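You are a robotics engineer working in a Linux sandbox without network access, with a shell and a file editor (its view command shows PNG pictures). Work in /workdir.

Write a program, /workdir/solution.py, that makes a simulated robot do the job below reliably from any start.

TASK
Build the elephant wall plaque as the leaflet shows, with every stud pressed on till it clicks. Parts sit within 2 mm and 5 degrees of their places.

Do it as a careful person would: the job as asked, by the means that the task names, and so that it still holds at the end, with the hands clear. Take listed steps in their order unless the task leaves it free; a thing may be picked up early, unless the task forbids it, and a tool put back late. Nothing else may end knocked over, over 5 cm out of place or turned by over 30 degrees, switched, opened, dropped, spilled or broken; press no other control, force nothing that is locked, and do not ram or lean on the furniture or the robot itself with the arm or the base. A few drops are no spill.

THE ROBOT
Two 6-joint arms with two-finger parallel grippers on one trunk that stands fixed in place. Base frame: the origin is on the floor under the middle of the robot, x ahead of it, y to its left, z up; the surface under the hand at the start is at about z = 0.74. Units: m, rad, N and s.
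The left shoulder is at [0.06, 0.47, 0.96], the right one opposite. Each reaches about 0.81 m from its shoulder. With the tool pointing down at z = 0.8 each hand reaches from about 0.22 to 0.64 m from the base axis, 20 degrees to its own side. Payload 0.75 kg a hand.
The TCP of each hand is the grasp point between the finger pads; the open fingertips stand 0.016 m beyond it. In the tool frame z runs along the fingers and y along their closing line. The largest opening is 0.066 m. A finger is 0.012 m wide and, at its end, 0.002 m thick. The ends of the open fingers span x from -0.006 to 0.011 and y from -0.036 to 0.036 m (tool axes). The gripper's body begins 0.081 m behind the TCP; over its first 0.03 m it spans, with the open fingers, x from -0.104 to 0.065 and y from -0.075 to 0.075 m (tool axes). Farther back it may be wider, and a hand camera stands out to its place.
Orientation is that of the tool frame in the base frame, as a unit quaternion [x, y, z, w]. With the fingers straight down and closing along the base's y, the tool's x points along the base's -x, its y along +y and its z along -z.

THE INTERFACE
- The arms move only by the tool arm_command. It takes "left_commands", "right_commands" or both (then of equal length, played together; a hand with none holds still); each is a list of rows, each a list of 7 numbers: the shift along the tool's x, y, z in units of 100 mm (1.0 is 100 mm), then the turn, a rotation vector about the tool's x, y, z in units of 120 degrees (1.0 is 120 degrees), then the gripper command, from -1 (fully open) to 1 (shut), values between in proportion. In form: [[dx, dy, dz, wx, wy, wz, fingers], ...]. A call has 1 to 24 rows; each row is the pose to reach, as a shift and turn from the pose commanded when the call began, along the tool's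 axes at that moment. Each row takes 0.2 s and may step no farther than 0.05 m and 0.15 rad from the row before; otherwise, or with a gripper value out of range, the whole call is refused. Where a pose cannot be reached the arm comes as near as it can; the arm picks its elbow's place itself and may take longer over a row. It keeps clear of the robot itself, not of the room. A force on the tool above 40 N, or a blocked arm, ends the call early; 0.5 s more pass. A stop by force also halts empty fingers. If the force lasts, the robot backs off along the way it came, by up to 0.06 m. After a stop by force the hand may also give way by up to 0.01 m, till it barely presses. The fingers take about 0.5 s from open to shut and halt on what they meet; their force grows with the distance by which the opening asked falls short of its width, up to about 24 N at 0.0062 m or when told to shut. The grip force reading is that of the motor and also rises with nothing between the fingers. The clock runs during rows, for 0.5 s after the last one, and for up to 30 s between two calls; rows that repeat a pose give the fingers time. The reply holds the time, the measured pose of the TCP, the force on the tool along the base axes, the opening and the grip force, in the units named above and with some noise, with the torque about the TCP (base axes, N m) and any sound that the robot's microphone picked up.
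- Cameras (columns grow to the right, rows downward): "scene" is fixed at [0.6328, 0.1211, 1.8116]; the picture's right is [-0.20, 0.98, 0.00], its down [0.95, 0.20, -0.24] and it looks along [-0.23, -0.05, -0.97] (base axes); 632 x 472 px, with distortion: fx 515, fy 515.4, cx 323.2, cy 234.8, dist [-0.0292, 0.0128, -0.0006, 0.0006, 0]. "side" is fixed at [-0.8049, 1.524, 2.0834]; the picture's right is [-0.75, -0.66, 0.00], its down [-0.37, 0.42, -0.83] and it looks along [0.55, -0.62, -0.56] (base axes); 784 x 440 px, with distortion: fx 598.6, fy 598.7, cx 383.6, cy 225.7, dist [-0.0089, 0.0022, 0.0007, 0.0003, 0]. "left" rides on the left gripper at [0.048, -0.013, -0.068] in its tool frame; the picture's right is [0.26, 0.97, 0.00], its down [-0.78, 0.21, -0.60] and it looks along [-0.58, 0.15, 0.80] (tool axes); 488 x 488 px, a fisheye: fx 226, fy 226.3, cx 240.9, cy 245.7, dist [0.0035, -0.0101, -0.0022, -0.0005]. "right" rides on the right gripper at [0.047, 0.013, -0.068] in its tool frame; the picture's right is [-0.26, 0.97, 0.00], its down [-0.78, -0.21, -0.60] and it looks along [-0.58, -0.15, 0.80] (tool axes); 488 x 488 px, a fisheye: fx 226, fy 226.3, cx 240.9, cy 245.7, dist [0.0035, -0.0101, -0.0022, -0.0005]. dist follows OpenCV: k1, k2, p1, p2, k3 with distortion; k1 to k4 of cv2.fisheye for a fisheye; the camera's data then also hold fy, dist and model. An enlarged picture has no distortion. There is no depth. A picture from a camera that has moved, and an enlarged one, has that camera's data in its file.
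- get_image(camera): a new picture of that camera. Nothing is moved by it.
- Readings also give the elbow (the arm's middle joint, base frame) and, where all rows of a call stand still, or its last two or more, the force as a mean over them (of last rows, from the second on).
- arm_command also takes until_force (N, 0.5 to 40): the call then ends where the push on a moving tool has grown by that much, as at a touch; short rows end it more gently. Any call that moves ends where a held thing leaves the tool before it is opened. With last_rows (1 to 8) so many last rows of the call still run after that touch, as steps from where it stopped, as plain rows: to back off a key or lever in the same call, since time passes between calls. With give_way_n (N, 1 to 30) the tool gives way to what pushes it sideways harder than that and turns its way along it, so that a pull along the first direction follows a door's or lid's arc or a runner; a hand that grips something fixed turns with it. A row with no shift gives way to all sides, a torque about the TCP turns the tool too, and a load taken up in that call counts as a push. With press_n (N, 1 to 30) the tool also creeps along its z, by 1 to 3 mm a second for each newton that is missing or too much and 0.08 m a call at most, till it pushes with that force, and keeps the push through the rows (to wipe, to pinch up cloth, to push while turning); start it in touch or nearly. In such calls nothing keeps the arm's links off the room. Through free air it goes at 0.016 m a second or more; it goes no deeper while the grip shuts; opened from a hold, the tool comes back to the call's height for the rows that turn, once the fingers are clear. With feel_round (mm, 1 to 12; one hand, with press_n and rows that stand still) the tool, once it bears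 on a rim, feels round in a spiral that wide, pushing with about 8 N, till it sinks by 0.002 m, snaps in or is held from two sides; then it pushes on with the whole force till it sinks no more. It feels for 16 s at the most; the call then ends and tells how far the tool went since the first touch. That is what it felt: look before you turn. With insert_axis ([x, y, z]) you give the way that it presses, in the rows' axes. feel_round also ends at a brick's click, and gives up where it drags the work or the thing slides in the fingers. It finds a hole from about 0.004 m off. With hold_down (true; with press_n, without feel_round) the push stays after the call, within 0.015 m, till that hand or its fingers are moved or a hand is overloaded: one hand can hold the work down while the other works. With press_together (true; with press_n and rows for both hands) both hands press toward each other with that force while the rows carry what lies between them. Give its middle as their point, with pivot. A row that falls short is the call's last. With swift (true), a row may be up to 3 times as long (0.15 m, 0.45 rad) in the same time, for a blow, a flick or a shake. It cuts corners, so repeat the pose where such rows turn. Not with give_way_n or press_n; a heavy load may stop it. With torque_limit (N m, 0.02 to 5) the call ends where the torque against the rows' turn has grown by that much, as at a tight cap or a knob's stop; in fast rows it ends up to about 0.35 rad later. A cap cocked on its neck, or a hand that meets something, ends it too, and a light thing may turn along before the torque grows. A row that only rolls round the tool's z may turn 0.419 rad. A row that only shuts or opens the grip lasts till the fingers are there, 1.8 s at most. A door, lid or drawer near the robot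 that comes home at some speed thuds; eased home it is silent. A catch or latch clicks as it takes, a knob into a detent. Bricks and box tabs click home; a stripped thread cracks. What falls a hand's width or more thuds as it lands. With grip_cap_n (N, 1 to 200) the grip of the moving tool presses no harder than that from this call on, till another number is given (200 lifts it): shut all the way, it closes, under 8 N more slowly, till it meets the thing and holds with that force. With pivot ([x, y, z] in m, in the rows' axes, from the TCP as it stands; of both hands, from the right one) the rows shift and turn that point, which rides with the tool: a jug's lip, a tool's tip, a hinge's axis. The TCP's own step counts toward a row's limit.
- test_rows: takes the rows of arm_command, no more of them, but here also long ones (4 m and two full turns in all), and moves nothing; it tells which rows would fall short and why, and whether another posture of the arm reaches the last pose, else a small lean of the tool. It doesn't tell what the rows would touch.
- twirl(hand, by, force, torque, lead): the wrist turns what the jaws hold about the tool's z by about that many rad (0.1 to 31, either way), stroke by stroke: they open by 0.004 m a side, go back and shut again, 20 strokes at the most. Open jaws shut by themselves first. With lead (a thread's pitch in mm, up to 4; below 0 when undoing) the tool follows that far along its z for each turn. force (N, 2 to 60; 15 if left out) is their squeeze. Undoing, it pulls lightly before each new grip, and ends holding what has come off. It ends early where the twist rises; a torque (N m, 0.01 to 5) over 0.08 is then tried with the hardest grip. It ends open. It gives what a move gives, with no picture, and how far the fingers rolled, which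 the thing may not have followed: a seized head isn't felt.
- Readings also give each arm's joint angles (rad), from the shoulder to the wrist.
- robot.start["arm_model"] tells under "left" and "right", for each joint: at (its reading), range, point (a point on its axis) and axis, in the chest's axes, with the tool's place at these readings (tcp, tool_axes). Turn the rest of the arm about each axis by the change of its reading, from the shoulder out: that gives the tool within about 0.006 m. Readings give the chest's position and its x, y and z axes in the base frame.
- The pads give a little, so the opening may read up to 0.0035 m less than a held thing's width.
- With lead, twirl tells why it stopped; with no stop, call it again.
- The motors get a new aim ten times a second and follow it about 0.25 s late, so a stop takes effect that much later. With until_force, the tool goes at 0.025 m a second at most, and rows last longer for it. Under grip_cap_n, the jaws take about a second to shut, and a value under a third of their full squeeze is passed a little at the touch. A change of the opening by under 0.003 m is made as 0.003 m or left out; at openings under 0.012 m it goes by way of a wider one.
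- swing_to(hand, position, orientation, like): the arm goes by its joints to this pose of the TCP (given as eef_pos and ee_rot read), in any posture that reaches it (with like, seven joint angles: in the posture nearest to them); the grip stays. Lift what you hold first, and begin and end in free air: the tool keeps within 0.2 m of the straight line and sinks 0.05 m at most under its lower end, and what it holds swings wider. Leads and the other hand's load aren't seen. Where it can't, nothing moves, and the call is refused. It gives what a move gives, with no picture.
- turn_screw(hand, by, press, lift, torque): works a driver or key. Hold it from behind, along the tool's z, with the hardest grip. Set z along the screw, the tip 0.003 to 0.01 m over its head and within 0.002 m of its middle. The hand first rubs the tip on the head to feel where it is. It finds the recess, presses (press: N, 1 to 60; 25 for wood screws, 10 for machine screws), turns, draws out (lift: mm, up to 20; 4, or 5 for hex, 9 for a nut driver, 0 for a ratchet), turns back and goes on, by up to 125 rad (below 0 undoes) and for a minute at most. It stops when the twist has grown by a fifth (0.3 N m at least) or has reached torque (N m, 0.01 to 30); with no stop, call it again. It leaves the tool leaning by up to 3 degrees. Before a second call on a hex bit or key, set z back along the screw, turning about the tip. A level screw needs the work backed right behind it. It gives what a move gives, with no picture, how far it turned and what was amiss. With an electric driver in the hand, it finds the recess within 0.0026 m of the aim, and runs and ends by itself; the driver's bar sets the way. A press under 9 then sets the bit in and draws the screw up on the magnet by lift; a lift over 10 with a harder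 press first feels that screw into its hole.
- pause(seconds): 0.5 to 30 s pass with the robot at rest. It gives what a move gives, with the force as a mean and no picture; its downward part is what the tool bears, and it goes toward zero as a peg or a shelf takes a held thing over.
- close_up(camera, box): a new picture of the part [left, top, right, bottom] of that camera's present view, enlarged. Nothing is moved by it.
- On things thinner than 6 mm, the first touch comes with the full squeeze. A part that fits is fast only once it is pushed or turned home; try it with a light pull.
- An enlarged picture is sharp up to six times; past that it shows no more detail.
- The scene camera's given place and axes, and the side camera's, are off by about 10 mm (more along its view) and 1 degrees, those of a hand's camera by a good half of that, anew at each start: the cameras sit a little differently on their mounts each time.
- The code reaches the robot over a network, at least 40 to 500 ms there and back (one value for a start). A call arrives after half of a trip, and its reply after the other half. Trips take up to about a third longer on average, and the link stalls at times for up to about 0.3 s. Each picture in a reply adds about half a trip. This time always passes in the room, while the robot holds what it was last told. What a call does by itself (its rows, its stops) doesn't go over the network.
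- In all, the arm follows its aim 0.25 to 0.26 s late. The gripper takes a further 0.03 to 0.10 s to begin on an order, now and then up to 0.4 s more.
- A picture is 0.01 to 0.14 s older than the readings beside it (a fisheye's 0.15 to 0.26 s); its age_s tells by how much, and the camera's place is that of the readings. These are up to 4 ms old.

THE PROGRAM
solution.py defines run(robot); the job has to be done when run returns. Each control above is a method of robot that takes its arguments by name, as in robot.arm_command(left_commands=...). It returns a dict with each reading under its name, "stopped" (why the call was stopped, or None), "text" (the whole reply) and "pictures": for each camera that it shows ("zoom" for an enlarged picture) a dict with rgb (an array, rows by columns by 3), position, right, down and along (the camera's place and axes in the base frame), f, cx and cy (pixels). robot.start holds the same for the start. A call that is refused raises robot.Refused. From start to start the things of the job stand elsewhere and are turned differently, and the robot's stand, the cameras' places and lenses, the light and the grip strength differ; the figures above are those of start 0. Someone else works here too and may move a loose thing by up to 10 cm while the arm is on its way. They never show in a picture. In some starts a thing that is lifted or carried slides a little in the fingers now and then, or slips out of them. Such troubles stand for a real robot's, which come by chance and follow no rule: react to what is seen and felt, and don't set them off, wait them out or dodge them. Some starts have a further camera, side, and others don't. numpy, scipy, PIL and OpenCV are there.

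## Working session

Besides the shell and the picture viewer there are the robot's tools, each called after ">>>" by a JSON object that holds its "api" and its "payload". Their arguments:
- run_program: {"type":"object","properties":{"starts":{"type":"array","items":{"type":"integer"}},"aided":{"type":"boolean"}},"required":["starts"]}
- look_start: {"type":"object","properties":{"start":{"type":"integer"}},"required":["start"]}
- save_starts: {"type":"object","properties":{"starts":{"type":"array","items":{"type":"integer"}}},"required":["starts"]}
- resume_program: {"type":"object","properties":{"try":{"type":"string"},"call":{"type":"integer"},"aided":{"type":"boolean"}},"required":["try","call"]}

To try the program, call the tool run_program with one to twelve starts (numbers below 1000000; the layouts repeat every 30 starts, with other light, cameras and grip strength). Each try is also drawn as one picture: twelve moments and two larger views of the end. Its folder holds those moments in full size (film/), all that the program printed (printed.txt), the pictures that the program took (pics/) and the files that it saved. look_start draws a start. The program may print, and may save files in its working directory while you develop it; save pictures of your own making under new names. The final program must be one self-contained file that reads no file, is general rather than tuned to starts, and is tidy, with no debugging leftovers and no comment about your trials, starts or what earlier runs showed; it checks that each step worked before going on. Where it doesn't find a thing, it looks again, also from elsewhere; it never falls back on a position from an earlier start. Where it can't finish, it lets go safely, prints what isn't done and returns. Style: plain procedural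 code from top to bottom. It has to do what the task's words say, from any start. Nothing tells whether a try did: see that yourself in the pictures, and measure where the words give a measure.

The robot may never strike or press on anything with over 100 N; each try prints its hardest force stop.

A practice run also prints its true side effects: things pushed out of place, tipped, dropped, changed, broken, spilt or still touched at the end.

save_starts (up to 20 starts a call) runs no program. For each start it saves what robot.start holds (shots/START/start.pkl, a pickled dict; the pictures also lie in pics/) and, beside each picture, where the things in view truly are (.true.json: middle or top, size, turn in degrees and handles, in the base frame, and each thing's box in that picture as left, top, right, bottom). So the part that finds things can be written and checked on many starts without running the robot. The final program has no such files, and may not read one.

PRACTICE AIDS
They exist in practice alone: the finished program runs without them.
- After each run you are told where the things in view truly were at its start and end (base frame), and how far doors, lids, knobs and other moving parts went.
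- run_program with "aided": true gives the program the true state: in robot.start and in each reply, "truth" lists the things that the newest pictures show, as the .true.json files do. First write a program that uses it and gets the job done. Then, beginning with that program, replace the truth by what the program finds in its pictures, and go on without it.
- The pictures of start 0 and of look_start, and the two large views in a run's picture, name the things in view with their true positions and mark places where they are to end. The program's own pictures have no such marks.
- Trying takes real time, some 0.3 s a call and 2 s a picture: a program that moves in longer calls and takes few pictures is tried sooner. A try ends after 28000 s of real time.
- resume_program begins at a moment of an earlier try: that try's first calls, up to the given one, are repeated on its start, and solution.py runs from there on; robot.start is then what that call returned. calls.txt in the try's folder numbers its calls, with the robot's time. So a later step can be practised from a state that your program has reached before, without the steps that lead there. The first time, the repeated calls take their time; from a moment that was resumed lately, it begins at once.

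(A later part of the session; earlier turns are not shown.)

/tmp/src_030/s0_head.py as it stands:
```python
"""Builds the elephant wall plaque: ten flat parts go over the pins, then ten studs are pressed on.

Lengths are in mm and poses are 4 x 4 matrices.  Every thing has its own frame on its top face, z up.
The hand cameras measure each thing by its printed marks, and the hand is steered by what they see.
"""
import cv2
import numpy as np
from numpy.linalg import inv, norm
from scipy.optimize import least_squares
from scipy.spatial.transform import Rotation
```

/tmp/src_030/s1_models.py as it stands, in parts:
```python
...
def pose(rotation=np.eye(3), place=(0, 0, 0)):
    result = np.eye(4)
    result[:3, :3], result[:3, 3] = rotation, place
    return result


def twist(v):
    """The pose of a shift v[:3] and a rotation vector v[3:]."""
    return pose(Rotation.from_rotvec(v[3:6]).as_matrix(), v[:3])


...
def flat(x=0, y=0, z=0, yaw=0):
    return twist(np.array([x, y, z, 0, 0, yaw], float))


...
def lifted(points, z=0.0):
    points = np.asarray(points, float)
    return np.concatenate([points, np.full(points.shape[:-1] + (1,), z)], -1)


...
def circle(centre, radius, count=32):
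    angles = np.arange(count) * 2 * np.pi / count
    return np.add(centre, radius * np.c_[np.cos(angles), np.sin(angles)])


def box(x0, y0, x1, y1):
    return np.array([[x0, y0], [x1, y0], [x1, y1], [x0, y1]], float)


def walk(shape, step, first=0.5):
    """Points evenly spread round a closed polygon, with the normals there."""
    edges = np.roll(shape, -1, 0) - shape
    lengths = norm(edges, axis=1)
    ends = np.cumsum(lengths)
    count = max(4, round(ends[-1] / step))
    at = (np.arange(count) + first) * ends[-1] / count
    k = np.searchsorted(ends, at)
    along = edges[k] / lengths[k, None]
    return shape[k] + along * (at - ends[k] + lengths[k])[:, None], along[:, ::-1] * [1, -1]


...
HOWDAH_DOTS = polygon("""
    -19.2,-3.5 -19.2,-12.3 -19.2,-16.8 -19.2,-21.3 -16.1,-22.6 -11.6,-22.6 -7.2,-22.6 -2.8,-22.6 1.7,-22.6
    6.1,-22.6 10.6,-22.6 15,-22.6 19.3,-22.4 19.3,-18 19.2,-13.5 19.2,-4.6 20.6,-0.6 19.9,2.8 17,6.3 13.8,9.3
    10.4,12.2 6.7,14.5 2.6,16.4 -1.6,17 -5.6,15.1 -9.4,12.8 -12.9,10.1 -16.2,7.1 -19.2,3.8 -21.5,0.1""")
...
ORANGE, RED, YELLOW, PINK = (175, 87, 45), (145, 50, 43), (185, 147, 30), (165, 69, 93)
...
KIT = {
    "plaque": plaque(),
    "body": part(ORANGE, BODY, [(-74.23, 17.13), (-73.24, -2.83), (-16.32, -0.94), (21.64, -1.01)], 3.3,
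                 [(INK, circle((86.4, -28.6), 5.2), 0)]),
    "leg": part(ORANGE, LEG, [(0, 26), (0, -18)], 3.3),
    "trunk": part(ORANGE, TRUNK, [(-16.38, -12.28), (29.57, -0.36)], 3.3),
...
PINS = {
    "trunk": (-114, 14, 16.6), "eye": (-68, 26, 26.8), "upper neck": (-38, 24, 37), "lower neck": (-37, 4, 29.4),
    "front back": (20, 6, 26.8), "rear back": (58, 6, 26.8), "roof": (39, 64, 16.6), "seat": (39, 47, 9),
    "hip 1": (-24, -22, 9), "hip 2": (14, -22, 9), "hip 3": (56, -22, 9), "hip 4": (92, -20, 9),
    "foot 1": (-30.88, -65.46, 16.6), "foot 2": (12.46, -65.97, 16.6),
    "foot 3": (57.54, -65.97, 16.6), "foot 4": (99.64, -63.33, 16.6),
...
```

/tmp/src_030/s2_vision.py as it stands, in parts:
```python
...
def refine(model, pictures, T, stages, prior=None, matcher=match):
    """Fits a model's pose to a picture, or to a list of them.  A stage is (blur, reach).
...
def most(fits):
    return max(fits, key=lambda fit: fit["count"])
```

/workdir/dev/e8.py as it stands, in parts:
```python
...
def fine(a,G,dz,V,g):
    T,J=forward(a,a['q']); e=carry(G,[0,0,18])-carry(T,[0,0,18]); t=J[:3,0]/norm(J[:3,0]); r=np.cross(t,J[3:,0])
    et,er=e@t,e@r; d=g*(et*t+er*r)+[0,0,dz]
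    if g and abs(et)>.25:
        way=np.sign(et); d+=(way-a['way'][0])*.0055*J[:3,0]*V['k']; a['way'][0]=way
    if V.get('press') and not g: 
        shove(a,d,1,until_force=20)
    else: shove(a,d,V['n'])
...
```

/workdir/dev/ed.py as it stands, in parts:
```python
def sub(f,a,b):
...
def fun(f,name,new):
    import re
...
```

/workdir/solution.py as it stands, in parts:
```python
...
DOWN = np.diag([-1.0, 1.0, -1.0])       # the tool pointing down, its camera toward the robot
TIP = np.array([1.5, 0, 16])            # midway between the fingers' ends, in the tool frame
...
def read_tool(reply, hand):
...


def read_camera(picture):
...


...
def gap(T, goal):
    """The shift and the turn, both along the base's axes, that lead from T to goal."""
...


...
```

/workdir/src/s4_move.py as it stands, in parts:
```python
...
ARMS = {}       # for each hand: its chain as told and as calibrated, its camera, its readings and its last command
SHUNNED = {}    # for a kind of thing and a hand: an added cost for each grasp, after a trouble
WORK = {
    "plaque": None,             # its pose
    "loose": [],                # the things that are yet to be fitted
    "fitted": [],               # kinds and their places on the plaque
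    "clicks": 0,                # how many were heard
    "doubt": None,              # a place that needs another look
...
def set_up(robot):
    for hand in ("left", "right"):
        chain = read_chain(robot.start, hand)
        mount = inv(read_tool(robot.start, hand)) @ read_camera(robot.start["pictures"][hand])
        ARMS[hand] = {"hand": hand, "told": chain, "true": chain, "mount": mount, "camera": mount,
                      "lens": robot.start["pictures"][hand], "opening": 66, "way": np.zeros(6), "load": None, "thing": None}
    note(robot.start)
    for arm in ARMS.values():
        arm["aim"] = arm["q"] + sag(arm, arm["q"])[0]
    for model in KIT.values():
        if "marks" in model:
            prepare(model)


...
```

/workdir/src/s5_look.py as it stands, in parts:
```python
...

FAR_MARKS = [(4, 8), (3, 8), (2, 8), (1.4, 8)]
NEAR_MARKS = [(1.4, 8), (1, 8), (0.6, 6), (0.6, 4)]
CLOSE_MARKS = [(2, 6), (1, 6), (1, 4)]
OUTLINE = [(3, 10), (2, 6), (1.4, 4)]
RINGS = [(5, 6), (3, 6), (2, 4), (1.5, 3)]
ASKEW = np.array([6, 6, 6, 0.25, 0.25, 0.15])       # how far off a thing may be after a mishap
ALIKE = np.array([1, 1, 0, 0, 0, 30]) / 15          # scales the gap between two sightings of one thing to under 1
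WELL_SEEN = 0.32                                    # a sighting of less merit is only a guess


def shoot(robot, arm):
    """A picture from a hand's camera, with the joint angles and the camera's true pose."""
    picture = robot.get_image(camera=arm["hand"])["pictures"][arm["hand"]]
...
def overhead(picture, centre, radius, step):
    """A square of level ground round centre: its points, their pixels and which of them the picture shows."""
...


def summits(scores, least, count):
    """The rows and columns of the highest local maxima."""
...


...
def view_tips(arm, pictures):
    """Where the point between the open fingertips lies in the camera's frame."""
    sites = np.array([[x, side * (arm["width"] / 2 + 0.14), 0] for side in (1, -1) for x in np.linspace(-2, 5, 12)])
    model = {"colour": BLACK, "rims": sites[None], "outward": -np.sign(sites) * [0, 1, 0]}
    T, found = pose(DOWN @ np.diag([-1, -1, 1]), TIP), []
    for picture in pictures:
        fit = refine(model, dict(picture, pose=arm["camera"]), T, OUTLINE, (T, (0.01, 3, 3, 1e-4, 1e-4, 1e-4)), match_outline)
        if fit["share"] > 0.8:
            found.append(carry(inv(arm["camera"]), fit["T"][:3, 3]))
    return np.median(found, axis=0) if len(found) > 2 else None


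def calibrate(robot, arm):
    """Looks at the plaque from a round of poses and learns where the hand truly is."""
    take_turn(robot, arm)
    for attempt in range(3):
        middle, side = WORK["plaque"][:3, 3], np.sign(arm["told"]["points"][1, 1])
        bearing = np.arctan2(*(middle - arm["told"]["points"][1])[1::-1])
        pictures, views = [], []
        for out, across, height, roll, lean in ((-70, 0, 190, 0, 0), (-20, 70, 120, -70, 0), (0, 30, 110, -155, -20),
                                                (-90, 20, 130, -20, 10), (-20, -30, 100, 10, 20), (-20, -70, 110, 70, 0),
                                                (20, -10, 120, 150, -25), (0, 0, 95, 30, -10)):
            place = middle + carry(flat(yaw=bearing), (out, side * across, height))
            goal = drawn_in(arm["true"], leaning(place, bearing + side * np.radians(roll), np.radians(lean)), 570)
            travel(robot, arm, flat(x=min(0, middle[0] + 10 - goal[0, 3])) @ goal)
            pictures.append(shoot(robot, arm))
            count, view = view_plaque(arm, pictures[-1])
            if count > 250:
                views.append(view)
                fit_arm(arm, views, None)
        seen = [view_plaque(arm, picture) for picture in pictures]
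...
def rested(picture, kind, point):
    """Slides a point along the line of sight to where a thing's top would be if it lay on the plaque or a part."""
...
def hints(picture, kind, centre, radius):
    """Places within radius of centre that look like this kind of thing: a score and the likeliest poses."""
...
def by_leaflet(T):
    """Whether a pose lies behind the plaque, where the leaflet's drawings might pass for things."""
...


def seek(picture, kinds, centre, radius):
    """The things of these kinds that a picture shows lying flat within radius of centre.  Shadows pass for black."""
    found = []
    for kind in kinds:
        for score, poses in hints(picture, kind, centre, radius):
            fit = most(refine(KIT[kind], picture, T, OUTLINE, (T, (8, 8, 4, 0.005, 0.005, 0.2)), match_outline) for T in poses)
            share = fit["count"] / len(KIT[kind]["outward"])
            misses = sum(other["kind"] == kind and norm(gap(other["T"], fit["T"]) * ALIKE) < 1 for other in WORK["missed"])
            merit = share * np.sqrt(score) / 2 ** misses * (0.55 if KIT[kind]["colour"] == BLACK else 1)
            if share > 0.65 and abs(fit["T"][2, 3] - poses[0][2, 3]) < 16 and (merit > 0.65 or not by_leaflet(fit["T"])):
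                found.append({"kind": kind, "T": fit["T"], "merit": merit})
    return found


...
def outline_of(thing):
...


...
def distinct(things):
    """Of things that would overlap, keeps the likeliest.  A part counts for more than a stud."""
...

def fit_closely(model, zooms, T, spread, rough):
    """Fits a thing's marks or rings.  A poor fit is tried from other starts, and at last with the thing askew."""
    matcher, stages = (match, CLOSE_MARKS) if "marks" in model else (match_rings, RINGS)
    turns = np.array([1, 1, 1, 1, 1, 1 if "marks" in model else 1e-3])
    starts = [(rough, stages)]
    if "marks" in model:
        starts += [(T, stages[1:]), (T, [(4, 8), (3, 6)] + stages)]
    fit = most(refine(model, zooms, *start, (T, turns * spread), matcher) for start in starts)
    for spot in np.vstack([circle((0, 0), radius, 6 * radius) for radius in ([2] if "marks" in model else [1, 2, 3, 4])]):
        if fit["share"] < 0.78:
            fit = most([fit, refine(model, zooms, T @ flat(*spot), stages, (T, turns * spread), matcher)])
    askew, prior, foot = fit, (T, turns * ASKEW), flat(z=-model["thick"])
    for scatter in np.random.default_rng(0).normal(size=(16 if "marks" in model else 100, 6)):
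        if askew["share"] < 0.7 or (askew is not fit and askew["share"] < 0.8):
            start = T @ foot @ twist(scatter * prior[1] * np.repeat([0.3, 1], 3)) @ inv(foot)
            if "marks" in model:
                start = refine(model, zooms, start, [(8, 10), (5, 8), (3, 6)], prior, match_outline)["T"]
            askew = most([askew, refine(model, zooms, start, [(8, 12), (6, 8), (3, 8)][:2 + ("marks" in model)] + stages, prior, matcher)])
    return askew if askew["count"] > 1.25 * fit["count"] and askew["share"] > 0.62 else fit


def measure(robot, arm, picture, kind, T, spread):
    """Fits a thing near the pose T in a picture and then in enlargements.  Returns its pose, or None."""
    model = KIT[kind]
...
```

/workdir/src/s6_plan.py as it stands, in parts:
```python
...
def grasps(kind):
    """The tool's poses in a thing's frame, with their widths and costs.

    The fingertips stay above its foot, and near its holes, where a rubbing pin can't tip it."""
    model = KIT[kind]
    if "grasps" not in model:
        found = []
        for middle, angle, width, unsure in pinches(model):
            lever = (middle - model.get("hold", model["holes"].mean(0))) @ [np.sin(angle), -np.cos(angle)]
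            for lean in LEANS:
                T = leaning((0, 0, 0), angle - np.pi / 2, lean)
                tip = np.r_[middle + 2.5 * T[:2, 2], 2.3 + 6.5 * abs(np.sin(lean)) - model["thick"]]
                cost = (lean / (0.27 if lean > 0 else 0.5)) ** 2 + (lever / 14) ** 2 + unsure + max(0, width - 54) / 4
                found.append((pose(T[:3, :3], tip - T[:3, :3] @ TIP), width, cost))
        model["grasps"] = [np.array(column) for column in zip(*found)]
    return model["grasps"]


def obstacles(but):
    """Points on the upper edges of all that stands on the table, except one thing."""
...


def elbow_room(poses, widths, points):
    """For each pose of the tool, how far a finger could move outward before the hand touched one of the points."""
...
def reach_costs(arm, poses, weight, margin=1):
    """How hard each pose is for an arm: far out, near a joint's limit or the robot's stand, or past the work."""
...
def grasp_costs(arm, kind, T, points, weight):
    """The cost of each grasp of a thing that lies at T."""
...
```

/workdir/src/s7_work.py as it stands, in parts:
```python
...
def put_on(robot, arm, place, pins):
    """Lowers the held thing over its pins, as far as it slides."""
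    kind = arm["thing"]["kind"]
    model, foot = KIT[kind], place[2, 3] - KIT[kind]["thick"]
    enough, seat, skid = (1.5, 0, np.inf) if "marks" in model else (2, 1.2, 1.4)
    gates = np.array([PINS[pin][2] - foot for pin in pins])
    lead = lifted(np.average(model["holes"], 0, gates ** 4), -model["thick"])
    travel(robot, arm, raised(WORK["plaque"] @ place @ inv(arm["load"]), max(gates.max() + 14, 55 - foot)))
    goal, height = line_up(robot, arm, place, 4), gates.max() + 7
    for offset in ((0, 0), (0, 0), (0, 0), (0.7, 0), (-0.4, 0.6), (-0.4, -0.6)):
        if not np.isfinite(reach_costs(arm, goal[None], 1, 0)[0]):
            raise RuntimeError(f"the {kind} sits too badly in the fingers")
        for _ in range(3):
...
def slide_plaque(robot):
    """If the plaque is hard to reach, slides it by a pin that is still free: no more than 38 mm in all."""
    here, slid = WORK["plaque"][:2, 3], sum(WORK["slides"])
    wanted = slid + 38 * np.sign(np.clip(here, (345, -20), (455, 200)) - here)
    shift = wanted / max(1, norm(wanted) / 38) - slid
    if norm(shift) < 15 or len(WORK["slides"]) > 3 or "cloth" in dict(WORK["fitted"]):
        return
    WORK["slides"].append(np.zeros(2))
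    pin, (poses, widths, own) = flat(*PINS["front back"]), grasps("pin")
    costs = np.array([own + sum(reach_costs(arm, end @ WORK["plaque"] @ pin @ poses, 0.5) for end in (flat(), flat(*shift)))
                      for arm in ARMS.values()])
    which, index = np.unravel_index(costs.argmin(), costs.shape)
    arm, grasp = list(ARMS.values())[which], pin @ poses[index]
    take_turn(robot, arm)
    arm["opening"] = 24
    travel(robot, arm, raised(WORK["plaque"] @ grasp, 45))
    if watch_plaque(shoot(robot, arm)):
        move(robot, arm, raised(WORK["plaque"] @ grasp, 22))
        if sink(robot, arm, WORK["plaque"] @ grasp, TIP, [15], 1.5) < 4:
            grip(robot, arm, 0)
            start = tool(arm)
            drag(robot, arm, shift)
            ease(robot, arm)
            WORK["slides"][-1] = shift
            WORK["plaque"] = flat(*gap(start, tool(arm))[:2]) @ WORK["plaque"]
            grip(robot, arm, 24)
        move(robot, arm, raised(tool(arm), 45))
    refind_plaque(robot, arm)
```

```bash
cd /workdir; tail -12 runs/031_start35/dbg.txt | cut -c1-260; echo; tail -8 runs/031_start37/dbg.txt | cut -c1-260; cat dev/dbg.py; df -h . | tail -1
```

```text
[54] seek plaque [843, 703, 168, 95, 84, 65]
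[54] plaque 843 0.89 [-0.  -0.  -0.2 -0.1  0.1  0. ] sd [0.18 0.11 0.11]
[54] PLAN body left 2.7 -25.0 final at [-78.   3.]
[57] measure body outline 136 0.93 [-0.1  0.1  2.1 -0.1  0.   0. ] lines 376 0.99 [-0.  -0.1  1.6 -0.2  0.2 -0. ]
[60] measure body outline 123 0.89 [-0.2  0.3  0.3  0.  -0.   0. ] lines 323 0.98 [-0.1  0.2 -0.1 -0.  -0.1 -0. ]
[63] sink s323 15.3/0.4/3 12.6/1.1/3 5.1/1.8/3 0.3/2.8/4
[64] picked body left 0.3 width 46.5/46.0
[67] measure body outline 59 0.47 [-1.2 -5.4 -3.2  0.1  0.2 -2.4] lines 316 0.94 [ -0.   -4.9 -11.3   1.9   9.7  -1.9]
[69] plaque 697 0.69 [-0.3 -0.3  0.2  0.   0.  -0. ] sd [0.14 0.1  0.08]
[70] measure body outline 126 0.87 [-0.1 -1.3 -5.1  1.8  4.6 -1.2] lines 364 0.97 [ 0.  -1.3 -5.7  0.2  4.7 -1.1]
[70] TROUBLE the body sits too badly in the fingers
[70] TIME 131 cpu 8 mem 308

[28] measure body outline 224 0.86 [0.5 0.7 1.5 0.4 0.3 0. ] lines 619 0.95 [ 0.4  0.8  0.9  0.1 -0.   0.1]
[32] measure body outline 211 0.81 [-0.1 -0.   0.6  0.3  0.3 -0.1] lines 587 0.93 [-0.2  0.1  0.1 -0.1  0.1 -0. ]
[36] sink s372 14.8/1.1/2 13.4/0.8/3 6.1/0.5/2 2.0/0.5/3 -1.6/0.4/3
[37] picked body left -1.6 width 53.8/54.1
[41] measure body outline 217 0.83 [ 0.2 -0.1  0.2  0.6  0.1 -0.2] lines 572 0.92 [ 0.1 -0.  -0.2  0.1 -0.1 -0.2]
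[42] STOPPED stopped in row 5 (left hand): the held thing left the tool; the commanded pose is now the measured one
[42] TROUBLE the left arm didn't get to its goal (stopped in row 5 (left hand): the held thing left the tool; the commanded pose is now the measured one)
[42] TIME 72 cpu 8 mem 308


# ---- debugging aids (stripped from the final build)
import pickle, time, resource
np.set_printoptions(precision=2, suppress=True, linewidth=200)
TRACE, LOG, DBG, SNAPS, RECENT, BEGUN = [], [], [], {}, [], time.time()
LIMIT = 6000
def dbg(*a):
    DBG.append("[%d] " % len(LOG) + " ".join(str(x) for x in a))
def slim(p):
    return {k: v for k, v in p.items() if isinstance(k, str) and k != "rgb"}
class Spy:
    def __init__(s, robot): s.robot = robot; s.start = robot.start; s.Refused = robot.Refused
    def __getattr__(s, name):
        def f(**k):
            if time.time() - BEGUN > LIMIT: raise KeyboardInterrupt("time limit")
            r = getattr(s.robot, name)(**k)
            LOG.append({"name": name, "args": k, "reply": {a: b for a, b in r.items() if a not in ("pictures", "text")}, "pics": dict(r.get("pictures") or {}),
                        "plaque": WORK["plaque"], "q": {h: (a["q"], a.get("aim")) for h, a in ARMS.items()}})
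            if LOG[-1]["pics"]: RECENT.append(LOG[-1])
            while len(RECENT) > 4:
                e = RECENT.pop(0); e["pics"] = {c: slim(p) for c, p in e["pics"].items()}
            if len(LOG) % 50 == 0:
                dbg("TIME %.0f cpu %.0f mem %d" % (time.time() - BEGUN, time.process_time(), resource.getrusage(0).ru_maxrss // 1024))
                open("dbg.txt", "w").write("\n".join(DBG) + "\n")
            return r
        return f
def dump(robot):
    for e in RECENT: e["pics"] = {c: slim(p) for c, p in e["pics"].items()}
    arms = {h: dict(a, lens=slim(a["lens"])) for h, a in ARMS.items()}
    dbg("TIME %.0f cpu %.0f mem %d" % (time.time() - BEGUN, time.process_time(), resource.getrusage(0).ru_maxrss // 1024))
    pickle.dump({"log": LOG, "arms": arms, "work": WORK, "snaps": SNAPS}, open("log.pkl", "wb"))
    open("dbg.txt", "w").write("\n".join(DBG) + "\n")
def deg(T):
    v = untwist(T); v[3:] = np.degrees(v[3:]); return v.round(1)
def snapshot():
    SNAPS[len(LOG)] = pickle.dumps(({h: dict(a, lens=slim(a["lens"])) for h, a in ARMS.items()}, WORK))
def restore(text):
    import base64
    arms, work = pickle.loads(base64.b64decode(text)); ARMS.update(arms); WORK.update(work)
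    for m in KIT.values():
        if "marks" in m: prepare(m)
/dev/vda        252G  6.7G   75G   9% /
```

```bash
cd /workdir; sed -i 's/model.get("hold", model\["holes"\].mean(0))/model["holes"].mean(0)/' src/s6_plan.py; grep -n "tilt_of" src/*; python -m pyflakes --version; python - <<'E'
import re,ast,glob
t="".join(open(f).read() for f in sorted(glob.glob("src/s*.py")))
t="".join(l for l in t.splitlines(True) if not l.rstrip().endswith("#D"))
m=ast.parse(t)
names=[n.name for n in m.body if isinstance(n,ast.FunctionDef)]
for n in m.body:
    if isinstance(n,ast.Assign):
        for x in ast.walk(n.targets[0]):
            if isinstance(x,ast.Name): names.append(x.id)
for n in names:
    if len(re.findall(r"\b"+n+r"\b",t))<2: print("unused",n)
for f in m.body:
    if isinstance(f,ast.FunctionDef):
        st={x.id for x in ast.walk(f) if isinstance(x,ast.Name) and isinstance(x.ctx,ast.Store)}|{a.arg for a in f.args.args}
        ld={x.id for x in ast.walk(f) if isinstance(x,ast.Name) and isinstance(x.ctx,ast.Load)}
        if st-ld-{"_"}: print(f.name,st-ld-{"_"})
print(len(t.splitlines()), sum(len(l)>120 for l in t.splitlines()), max(len(l) for l in t.splitlines()))
E
grep -h "TROUBLE" runs/029_*/dbg.txt runs/030_*/dbg.txt | sed 's/^\[[0-9]*\] //; s/row [0-9]*/row/' | cut -c1-110 | sort | uniq -c | sort -rn
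```

```text
src/s1_models.py:27:def tilt_of(T):
unused tilt_of
unused run
search {'score'}
slide_plaque {'widths'}
1728 29 139
     14 TROUBLE no mirror stud is to be seen
     14 TROUBLE no cloth is to be seen
      5 TROUBLE the mirror stud isn't where it was
      3 TROUBLE the leg isn't where it was
      3 TROUBLE the left arm didn't get to its goal (stopped in row (left hand): the held thing left the tool; the com
      3 TROUBLE the fingers don't get down beside the howdah
      3 TROUBLE a tray's rim is in the way beside the ear
      2 TROUBLE the head isn't where it was
      2 TROUBLE the fingers have missed the howdah
      2 TROUBLE the body isn't where it was
      2 TROUBLE a tray's rim is in the way beside the yellow stud
      1 TROUBLE the trunk isn't where it was
      1 TROUBLE the right arm didn't get to its goal (stopped in row (right hand): the held thing left the tool; the c
      1 TROUBLE the mirror stud sits too badly in the fingers
      1 TROUBLE the howdah sits too badly in the fingers
      1 TROUBLE the fingers have missed the mirror stud
      1 TROUBLE the fingers don't get down beside the trunk
      1 TROUBLE the cloth isn't where it was
      1 TROUBLE the body has slipped
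      1 TROUBLE a tray's rim is in the way beside the mirror stud
      1 TROUBLE a tray's rim is in the way beside the body
python3.13: No module named pyflakes
```

```bash
cd /workdir; cat dev/ed.py; for f in src/s*.py; do awk -v f=$f 'length>120 && !/#D$/ {print f":"NR": "$0}' $f; done
```

```text
def sub(f,a,b):
    f='/workdir/src/'+f; s=open(f).read(); assert s.count(a)==1,(f,a[:60],s.count(a)); open(f,'w').write(s.replace(a,b))
def fun(f,name,new):
    import re
    f='/workdir/src/'+f; s=open(f).read(); m=re.search(r'^def %s\(.*?(?=^\S|\Z)'%name,s.replace('def %s('%name,'def %s('%name),re.S|re.M)
    i=s.index('def %s('%name); m=re.search(r'\n+(?=\S)|\n*\Z',s[i+4:]); j=i+4+m.start()
    open(f,'w').write(s[:i]+new.strip('\n')+s[j:] if new.strip() else s[:i]+s[j:].lstrip('\n'))
src/s1_models.py:147:     rims = np.array([lifted(round_ * (radius - bevel)), lifted(round_ * radius, -bevel), lifted(round_ * radius, -thick)])
src/s1_models.py:178:                    [(YELLOW, circle(dot, 0.85), 0) for dot in HOWDAH_DOTS] + [(YELLOW, box(-21.6, -10.2, 21.6, -8.65), 0)]),
src/s2_vision.py:154:     fall = norm(np.lib.stride_tricks.sliding_window_view(cuts, 7, axis=1) @ np.array([1, 2, 2, 0, -2, -2, -1]) / 5, axis=-1)
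src/s2_vision.py:195:         found = [f for f in (matcher(model, picture, inv(picture["pose"]) @ T, blur, reach) for picture in pictures) if f]
src/s4_move.py:24:                       "lens": robot.start["pictures"][hand], "opening": 66, "way": np.zeros(6), "load": None, "thing": None}
src/s4_move.py:66:         rows = [np.round(np.r_[v[:3] / 100, v[3:] / np.radians(120), 1 - arm["opening"] / 33], 5).tolist() for v in steps]
src/s5_look.py:72:     for hand, place, yaw in (("left", (380, 180, 960), -1.4), ("right", (360, -60, 960), 1.4), ("left", (340, 60, 980), 0),
src/s5_look.py:118:         fit = refine(model, dict(picture, pose=arm["camera"]), T, OUTLINE, (T, (0.01, 3, 3, 1e-4, 1e-4, 1e-4)), match_outline)
src/s5_look.py:132:                                                 (-90, 20, 130, -20, 10), (-20, -30, 100, 10, 20), (-20, -70, 110, 70, 0),
src/s5_look.py:166:     fit = most(refine(KIT["plaque"], picture, old, stages, prior) for stages in (NEAR_MARKS[2:], FAR_MARKS + NEAR_MARKS[1:]))
src/s5_look.py:206:     return [(best[at], [flat(*rested(picture, kind, points[at]), yaws[k]) for k in np.argsort(-scores[:, at[0], at[1]])[:4]])
src/s5_look.py:221:             fit = most(refine(KIT[kind], picture, T, OUTLINE, (T, (8, 8, 4, 0.005, 0.005, 0.2)), match_outline) for T in poses)
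src/s5_look.py:223:             misses = sum(other["kind"] == kind and norm(gap(other["T"], fit["T"]) * ALIKE) < 1 for other in WORK["missed"])
src/s5_look.py:225:             if share > 0.65 and abs(fit["T"][2, 3] - poses[0][2, 3]) < 16 and (merit > 0.65 or not by_leaflet(fit["T"])):
src/s5_look.py:232:     points, pixels, shown = overhead(picture, thing["T"][:3, 3], norm(KIT[thing["kind"]]["edge"], axis=1).max() + 40, 1.5)
src/s5_look.py:250:     return cv2.pointPolygonTest(outline_of(thing)[:, :2].astype(np.float32), tuple(map(float, point[:2])), True) > -margin
src/s5_look.py:277:     WORK["loose"] = distinct(WORK["loose"] + seek(picture, [kind for kind in kinds if kind not in studs], centre, radius))
src/s5_look.py:278:     specks = sorted((hint for kind in studs for hint in hints(picture, kind, centre, radius)), key=lambda hint: -hint[0])
src/s5_look.py:323:     for spot in np.vstack([circle((0, 0), radius, 6 * radius) for radius in ([2] if "marks" in model else [1, 2, 3, 4])]):
src/s5_look.py:332:             askew = most([askew, refine(model, zooms, start, [(8, 12), (6, 8), (3, 8)][:2 + ("marks" in model)] + stages, prior, matcher)])
src/s6_plan.py:12:     """Pairs of opposite sides to close on: the middle, the closing line's angle, the width and how unsure the hold is."""
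src/s6_plan.py:65:     struck = ((z < -74) & (x > -110) & (x < 70) & (np.abs(y) < 80)) | ((z < -52) & (x > 15) & (x < 80) & (np.abs(y) < 50))
src/s6_plan.py:144:     take = {hand: own + grasp_costs(arm, kind, thing["T"], points, 0.3) + thing.get("rim", 0) + SHUNNED.get((kind, hand), 0)
src/s6_plan.py:150:         rests.sort(key=lambda rest: max(norm((WORK["plaque"] @ rest)[:3, 3] - arm["true"]["points"][1]) for arm in ARMS.values()))
src/s7_work.py:13:                 costs.append(20 * (1 + (turn @ ray)[2]) + 2 * slant + (0 if shun is None else 4 * turn[:, 1] @ shun[:3, 1]))
src/s7_work.py:251:             if norm(turn[:2]) < 0.025 + 0.02 * ("radius" in model) and abs(turn[2]) * np.ptp(model["holes"], axis=0).max() < 0.8:
src/s7_work.py:275:         spots = spots[[cv2.pointPolygonTest(model["edge"].astype(np.float32), spot.tolist(), True) > 4.5 for spot in spots]]
src/s7_work.py:287:     costs = costs + reach_costs(arm, poses, 0.6) + 3 * np.maximum(3 - elbow_room(poses, np.zeros(len(poses)), obstacles(thing)), 0)
src/s7_work.py:384:     costs = np.array([own + sum(reach_costs(arm, end @ WORK["plaque"] @ pin @ poses, 0.5) for end in (flat(), flat(*shift)))
```

```bash
cd /workdir/dev; cat > e_.py <<'E'
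from ed import *
fun("s1_models.py","tilt_of","")
sub("s1_models.py",'''    rims = np.array([lifted(round_ * (radius - bevel)), lifted(round_ * radius, -bevel), lifted(round_ * radius, -thick)])
''','''    rims = np.array([lifted(round_ * r, z) for r, z in ((radius - bevel, 0), (radius, -bevel), (radius, -thick))])
''')
sub("s1_models.py",'''for dot in HOWDAH_DOTS] + [(YELLOW, box(-21.6''','''for dot in HOWDAH_DOTS]
                   + [(YELLOW, box(-21.6''')
sub("s0_head.py","from numpy.linalg","from numpy.lib.stride_tricks import sliding_window_view\nfrom numpy.linalg")
s=open("/workdir/src/s2_vision.py").read().replace("np.lib.stride_tricks.sliding_window_view","sliding_window_view"); open("/workdir/src/s2_vision.py","w").write(s)
sub("s2_vision.py",'''        found = [f for f in (matcher(model, picture, inv(picture["pose"]) @ T, blur, reach) for picture in pictures) if f]
''','''        found = [matcher(model, picture, inv(picture["pose"]) @ T, blur, reach) for picture in pictures]
        found = [f for f in found if f]
''')
sub("s4_move.py",'''        mount = inv(read_tool(robot.start, hand)) @ read_camera(robot.start["pictures"][hand])
''','''        lens = robot.start["pictures"][hand]
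        mount = inv(read_tool(robot.start, hand)) @ read_camera(lens)
''')
sub("s4_move.py",'"lens": robot.start["pictures"][hand], ','"lens": lens, ')
sub("s4_move.py",'''        rows = [np.round(np.r_[v[:3] / 100, v[3:] / np.radians(120), 1 - arm["opening"] / 33], 5).tolist() for v in steps]
        reply = robot.arm_command(**{arm["hand"] + "_commands": rows})
''','''        rows = [np.r_[v[:3] / 100, v[3:] / np.radians(120), 1 - arm["opening"] / 33] for v in steps]
        reply = robot.arm_command(**{arm["hand"] + "_commands": np.round(rows, 5).tolist()})
''')
sub("s5_look.py",'''("right", (360, -60, 960), 1.4), ("left", (340, 60, 980), 0),
                             ("left", (400, 320, 960), -1.4), ("right", (380, -240, 960), 1.4)):''','''("right", (360, -60, 960), 1.4),
                             ("left", (340, 60, 980), 0), ("left", (400, 320, 960), -1.4),
                             ("right", (380, -240, 960), 1.4)):''')
sub("s5_look.py",'''        fit = refine(model, dict(picture, pose=arm["camera"]), T, OUTLINE, (T, (0.01, 3, 3, 1e-4, 1e-4, 1e-4)), match_outline)
''','''        fit = refine(model, dict(picture, pose=arm["camera"]), T, OUTLINE, (T, spread), match_outline)
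''')
sub("s5_look.py",'''    T, found = pose(DOWN @ np.diag([-1, -1, 1]), TIP), []
''','''    T, spread, found = pose(DOWN @ np.diag([-1, -1, 1]), TIP), (0.01, 3, 3, 1e-4, 1e-4, 1e-4), []
''')
sub("s5_look.py",'''        for out, across, height, roll, lean in ((-70, 0, 190, 0, 0), (-20, 70, 120, -70, 0), (0, 30, 110, -155, -20),
                                                (-90, 20, 130, -20, 10), (-20, -30, 100, 10, 20), (-20, -70, 110, 70, 0),
                                                (20, -10, 120, 150, -25), (0, 0, 95, 30, -10)):
''','''        for out, across, height, roll, lean in ROUND:
''')
sub("s5_look.py",'''only a guess
''','''only a guess
# The tool's poses over the plaque for calibrating: outward, across, height, roll and lean (degrees).
ROUND = ((-70, 0, 190, 0, 0), (-20, 70, 120, -70, 0), (0, 30, 110, -155, -20), (-90, 20, 130, -20, 10),
         (-20, -30, 100, 10, 20), (-20, -70, 110, 70, 0), (20, -10, 120, 150, -25), (0, 0, 95, 30, -10))
''')
sub("s5_look.py",'''    fit = most(refine(KIT["plaque"], picture, old, stages, prior) for stages in (NEAR_MARKS[2:], FAR_MARKS + NEAR_MARKS[1:]))
''','''    fit = most(refine(KIT["plaque"], picture, old, stages, prior) for stages in (NEAR_MARKS[2:], ANY_MARKS))
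''')
s=open("/workdir/src/s5_look.py").read().replace("FAR_MARKS + NEAR_MARKS[1:]","ANY_MARKS").replace('''FAR_MARKS = [(4, 8), (3, 8), (2, 8), (1.4, 8)]
NEAR_MARKS = [(1.4, 8), (1, 8), (0.6, 6), (0.6, 4)]
CLOSE_MARKS''','''# Stages of fitting, from coarse to fine.
FINE_MARKS = [(0.6, 6), (0.6, 4)]
ANY_MARKS = [(4, 8), (3, 8), (2, 8), (1.4, 8), (1, 8)] + FINE_MARKS
CLOSE_MARKS''').replace("NEAR_MARKS[2:]","FINE_MARKS"); open("/workdir/src/s5_look.py","w").write(s)
sub("s5_look.py",'''    return [(best[at], [flat(*rested(picture, kind, points[at]), yaws[k]) for k in np.argsort(-scores[:, at[0], at[1]])[:4]])
            for at in summits(best, 0.25 if "marks" in model else 0.12, 8 if "marks" in model else 14)]
''','''    found = []
    for at in summits(best, 0.25, 8) if "marks" in model else summits(best, 0.12, 14):
        top, likeliest = rested(picture, kind, points[at]), np.argsort(-scores[:, at[0], at[1]])[:4]
        found.append((best[at], [flat(*top, yaws[k]) for k in likeliest]))
    return found
''')
sub("s5_look.py",'''            fit = most(refine(KIT[kind], picture, T, OUTLINE, (T, (8, 8, 4, 0.005, 0.005, 0.2)), match_outline) for T in poses)
            share = fit["count"] / len(KIT[kind]["outward"])
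            misses = sum(other["kind"] == kind and norm(gap(other["T"], fit["T"]) * ALIKE) < 1 for other in WORK["missed"])
''','''            fit = most(refine(KIT[kind], picture, T, OUTLINE, (T, spread), match_outline) for T in poses)
            T, share = fit["T"], fit["count"] / len(KIT[kind]["outward"])
            misses = sum(other["kind"] == kind and norm(gap(other["T"], T) * ALIKE) < 1 for other in WORK["missed"])
''')
sub("s5_look.py",'''abs(fit["T"][2, 3] - poses[0][2, 3]) < 16 and (merit > 0.65 or not by_leaflet(fit["T"])):
                found.append({"kind": kind, "T": fit["T"], "merit": merit})''','''abs(T[2, 3] - poses[0][2, 3]) < 16 and (merit > 0.65 or not by_leaflet(T)):
                found.append({"kind": kind, "T": T, "merit": merit})''')
sub("s5_look.py",'''Shadows pass for black."""
    found = []
''','''Shadows pass for black."""
    spread, found = (8, 8, 4, 0.005, 0.005, 0.2), []
''')
sub("s5_look.py",'''    points, pixels, shown = overhead(picture, thing["T"][:3, 3], norm(KIT[thing["kind"]]["edge"], axis=1).max() + 40, 1.5)
''','''    radius = norm(KIT[thing["kind"]]["edge"], axis=1).max() + 40
    points, pixels, shown = overhead(picture, thing["T"][:3, 3], radius, 1.5)
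''')
sub("s5_look.py",'''    return cv2.pointPolygonTest(outline_of(thing)[:, :2].astype(np.float32), tuple(map(float, point[:2])), True) > -margin
''','''    return depth_in(outline_of(thing), point) > -margin
''')
sub("s1_models.py",'''def walk(shape''','''def depth_in(shape, point):
    """How far a point lies inside a polygon, seen from above."""
    return cv2.pointPolygonTest(shape[:, :2].astype(np.float32), (float(point[0]), float(point[1])), True)


def walk(shape''')
sub("s7_work.py",'''cv2.pointPolygonTest(model["edge"].astype(np.float32), spot.tolist(), True) > 4.5''','''depth_in(model["edge"], spot) > 4.5''')
sub("s5_look.py",'''    WORK["loose"] = distinct(WORK["loose"] + seek(picture, [kind for kind in kinds if kind not in studs], centre, radius))
    specks = sorted((hint for kind in studs for hint in hints(picture, kind, centre, radius)), key=lambda hint: -hint[0])
    specks = [poses[0][:3, 3] for score, poses in specks]
''','''    parts = [kind for kind in kinds if "marks" in KIT[kind]]
    WORK["loose"] = distinct(WORK["loose"] + seek(picture, parts, centre, radius))
    specks = [hint for kind in studs for hint in hints(picture, kind, centre, radius)]
    specks = [poses[0][:3, 3] for _, poses in sorted(specks, key=lambda hint: -hint[0])]
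''')
fun("s5_look.py","fit_closely",'''
def fit_closely(model, zooms, T, spread, rough):
    """Fits a thing's marks or rings.  A poor fit is tried from other starts, and at last with the thing askew."""
    marked = "marks" in model
    matcher, stages = (match, CLOSE_MARKS) if marked else (match_rings, RINGS)
    turns = np.array([1, 1, 1, 1, 1, 1 if marked else 1e-3])
    starts = [(rough, stages)]
    if marked:
        starts += [(T, stages[1:]), (T, [(4, 8), (3, 6)] + stages)]
    fit = most(refine(model, zooms, *start, (T, turns * spread), matcher) for start in starts)
    for spot in np.vstack([circle((0, 0), radius, 6 * radius) for radius in ([2] if marked else [1, 2, 3, 4])]):
        if fit["share"] < 0.78:
            fit = most([fit, refine(model, zooms, T @ flat(*spot), stages, (T, turns * spread), matcher)])
    askew, prior, foot = fit, (T, turns * ASKEW), flat(z=-model["thick"])
    stages = [(8, 12), (6, 8), (3, 8)][:2 + marked] + stages
    for scatter in np.random.default_rng(0).normal(size=(16 if marked else 100, 6)):
        if askew["share"] < 0.7 or (askew is not fit and askew["share"] < 0.8):
            start = T @ foot @ twist(scatter * prior[1] * np.repeat([0.3, 1], 3)) @ inv(foot)
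            if marked:
                start = refine(model, zooms, start, [(8, 10), (5, 8), (3, 6)], prior, match_outline)["T"]
            askew = most([askew, refine(model, zooms, start, stages, prior, matcher)])
    return askew if askew["count"] > 1.25 * fit["count"] and askew["share"] > 0.62 else fit
''')
sub("s6_plan.py","""the middle, the closing line's angle, the width and how unsure the hold is.""","""the middle, the closing line's angle, the width and a cost if unsure.""")
sub("s6_plan.py",'''    struck = ((z < -74) & (x > -110) & (x < 70) & (np.abs(y) < 80)) | ((z < -52) & (x > 15) & (x < 80) & (np.abs(y) < 50))
    return np.where(struck, -1, room)''','''    by_body = (z < -74) & (x > -110) & (x < 70) & (np.abs(y) < 80)
    by_camera = (z < -52) & (x > 15) & (x < 80) & (np.abs(y) < 50)
    return np.where(by_body | by_camera, -1, room)''')
sub("s6_plan.py",'''    take = {hand: own + grasp_costs(arm, kind, thing["T"], points, 0.3) + thing.get("rim", 0) + SHUNNED.get((kind, hand), 0)
            for hand, arm in ARMS.items()}''','''    take = {hand: own + grasp_costs(arm, kind, thing["T"], points, 0.3) + thing.get("rim", 0)
            + SHUNNED.get((kind, hand), 0) for hand, arm in ARMS.items()}''')
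sub("s6_plan.py",'''        rests.sort(key=lambda rest: max(norm((WORK["plaque"] @ rest)[:3, 3] - arm["true"]["points"][1]) for arm in ARMS.values()))
''','''        shoulders = [arm["true"]["points"][1] for arm in ARMS.values()]
        rests.sort(key=lambda rest: norm((WORK["plaque"] @ rest)[:3, 3] - shoulders, axis=1).max())
''')
sub("s7_work.py",'''                costs.append(20 * (1 + (turn @ ray)[2]) + 2 * slant + (0 if shun is None else 4 * turn[:, 1] @ shun[:3, 1]))
''','''                sameness = 0 if shun is None else turn[:, 1] @ shun[:3, 1]
                costs.append(20 * (1 + (turn @ ray)[2]) + 2 * slant + 4 * sameness)
''')
sub("s7_work.py",'''            if norm(turn[:2]) < 0.025 + 0.02 * ("radius" in model) and abs(turn[2]) * np.ptp(model["holes"], axis=0).max() < 0.8:
''','''            if norm(turn[:2]) < slant and abs(turn[2]) * np.ptp(model["holes"], axis=0).max() < 0.8:
''')
sub("s7_work.py",'''    enough, seat, skid = (1.5, 0, np.inf) if "marks" in model else (2, 1.2, 1.4)''','''    enough, seat, skid, slant = (1.5, 0, np.inf, 0.025) if "marks" in model else (2, 1.2, 1.4, 0.045)''')
sub("s7_work.py",'''    costs = costs + reach_costs(arm, poses, 0.6) + 3 * np.maximum(3 - elbow_room(poses, np.zeros(len(poses)), obstacles(thing)), 0)
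''','''    room = elbow_room(poses, np.zeros(len(poses)), obstacles(thing))
    costs = costs + reach_costs(arm, poses, 0.6) + 3 * np.maximum(3 - room, 0)
''')
sub("s7_work.py",'''    pin, (poses, widths, own) = flat(*PINS["front back"]), grasps("pin")
    costs = np.array([own + sum(reach_costs(arm, end @ WORK["plaque"] @ pin @ poses, 0.5) for end in (flat(), flat(*shift)))
                      for arm in ARMS.values()])
''','''    pin, (poses, _, own) = flat(*PINS["front back"]), grasps("pin")
    ends = [end @ WORK["plaque"] @ pin @ poses for end in (flat(), flat(*shift))]
    costs = np.array([own + sum(reach_costs(arm, end, 0.5) for end in ends) for arm in ARMS.values()])
''')
E
python e_.py; cd ..; for f in src/s*.py; do awk -v f=$f 'length>120 && !/#D$/ {print f":"NR": "$0}' $f; done; grep -n "NEAR_MARKS\|FAR_MARKS" src/* dev/*.py | head; cat > dev/final.sh <<'E'
#!/bin/sh
cd /workdir; cat src/s[0-9]*.py | grep -v '#D$' > solution.py; python -m py_compile solution.py; wc -l solution.py
E
sh dev/final.sh; grep -n "dbg\|TRACE\|DBG\|snapshot\|deg(" solution.py; sh dev/mk.sh full.py; cat dev/v1.py | head -30
```

```text
dev/e_.py:45:sub("s5_look.py",'''    fit = most(refine(KIT["plaque"], picture, old, stages, prior) for stages in (NEAR_MARKS[2:], FAR_MARKS + NEAR_MARKS[1:]))
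dev/e_.py:46:''','''    fit = most(refine(KIT["plaque"], picture, old, stages, prior) for stages in (NEAR_MARKS[2:], ANY_MARKS))
dev/e_.py:48:s=open("/workdir/src/s5_look.py").read().replace("FAR_MARKS + NEAR_MARKS[1:]","ANY_MARKS").replace('''FAR_MARKS = [(4, 8), (3, 8), (2, 8), (1.4, 8)]
dev/e_.py:49:NEAR_MARKS = [(1.4, 8), (1, 8), (0.6, 6), (0.6, 4)]
dev/e_.py:53:CLOSE_MARKS''').replace("NEAR_MARKS[2:]","FINE_MARKS"); open("/workdir/src/s5_look.py","w").write(s)
1747 solution.py
from util import *
import re
# v1.py runs: re-runs seek on the first survey's pictures, and lists what isn't a known thing / the shares of known ones
NAMES={"elephant body":"body","elephant trunk":"trunk","red howdah":"howdah","elephant head":"head","saddle cloth":"cloth","elephant ear":"ear","elephant leg":"leg"}
tot={}
for run in sys.argv[1:]:
    L=loadlog(run); WORK["fitted"]=[]
    txt=open(f"/workdir/runs/{run}/dbg.txt").read()
    first=min(SNAPS) if SNAPS else 100
    ends=[int(m) for m in re.findall(r"\[(\d+)\] survey",txt) if int(m)<=first]
    known=[]
    for k in sorted(SNAPS):
        for t in pickle.loads(SNAPS[k])[1]["loose"]:
            if not any(o["kind"]==t["kind"] and norm(o["T"][:2,3]-t["T"][:2,3])<15 for o in known): known.append(t)
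    SNAPS.clear()
    found=[]
    for end in ends:
        i=end
        while True:
            e=L[i-1]; p=pic(e); WORK["plaque"]=e["plaque"]
            if e["name"]=="close_up":
                o,d=p["pose"][:3,3],p["pose"][:3,:3]@[(244-p["cx"])/p["f"],(244-p["cy"])/p["f"],1]; c=o+d*(WORK["plaque"][2,3]-o[2])/d[2]
                found+=seek(p,[k for k in KIT if "stud" in k],c,80)
            else:
                c=(p["pose"]@inv(ARMS[e["args"]["camera"]]["camera"]))[:3,3]
                found+=seek(p,[k for k in KIT if "marks" in KIT[k] and k!="plaque"],c,380); break
            i-=1
    D=distinct(found)
    isk=lambda t:any(o["kind"]==t["kind"] and norm(o["T"][:2,3]-t["T"][:2,3])<15 for o in known)
    print(run,"raw known",sum(map(isk,found)),"raw other",sum(not isk(t) for t in found),"| kept",sum(map(isk,D)),"of",len(known),"extra:",["%s%.2f%s"%(t["kind"][:3],t["merit"],t["T"][:2,3].round()) for t in D if not isk(t)],flush=True)
```

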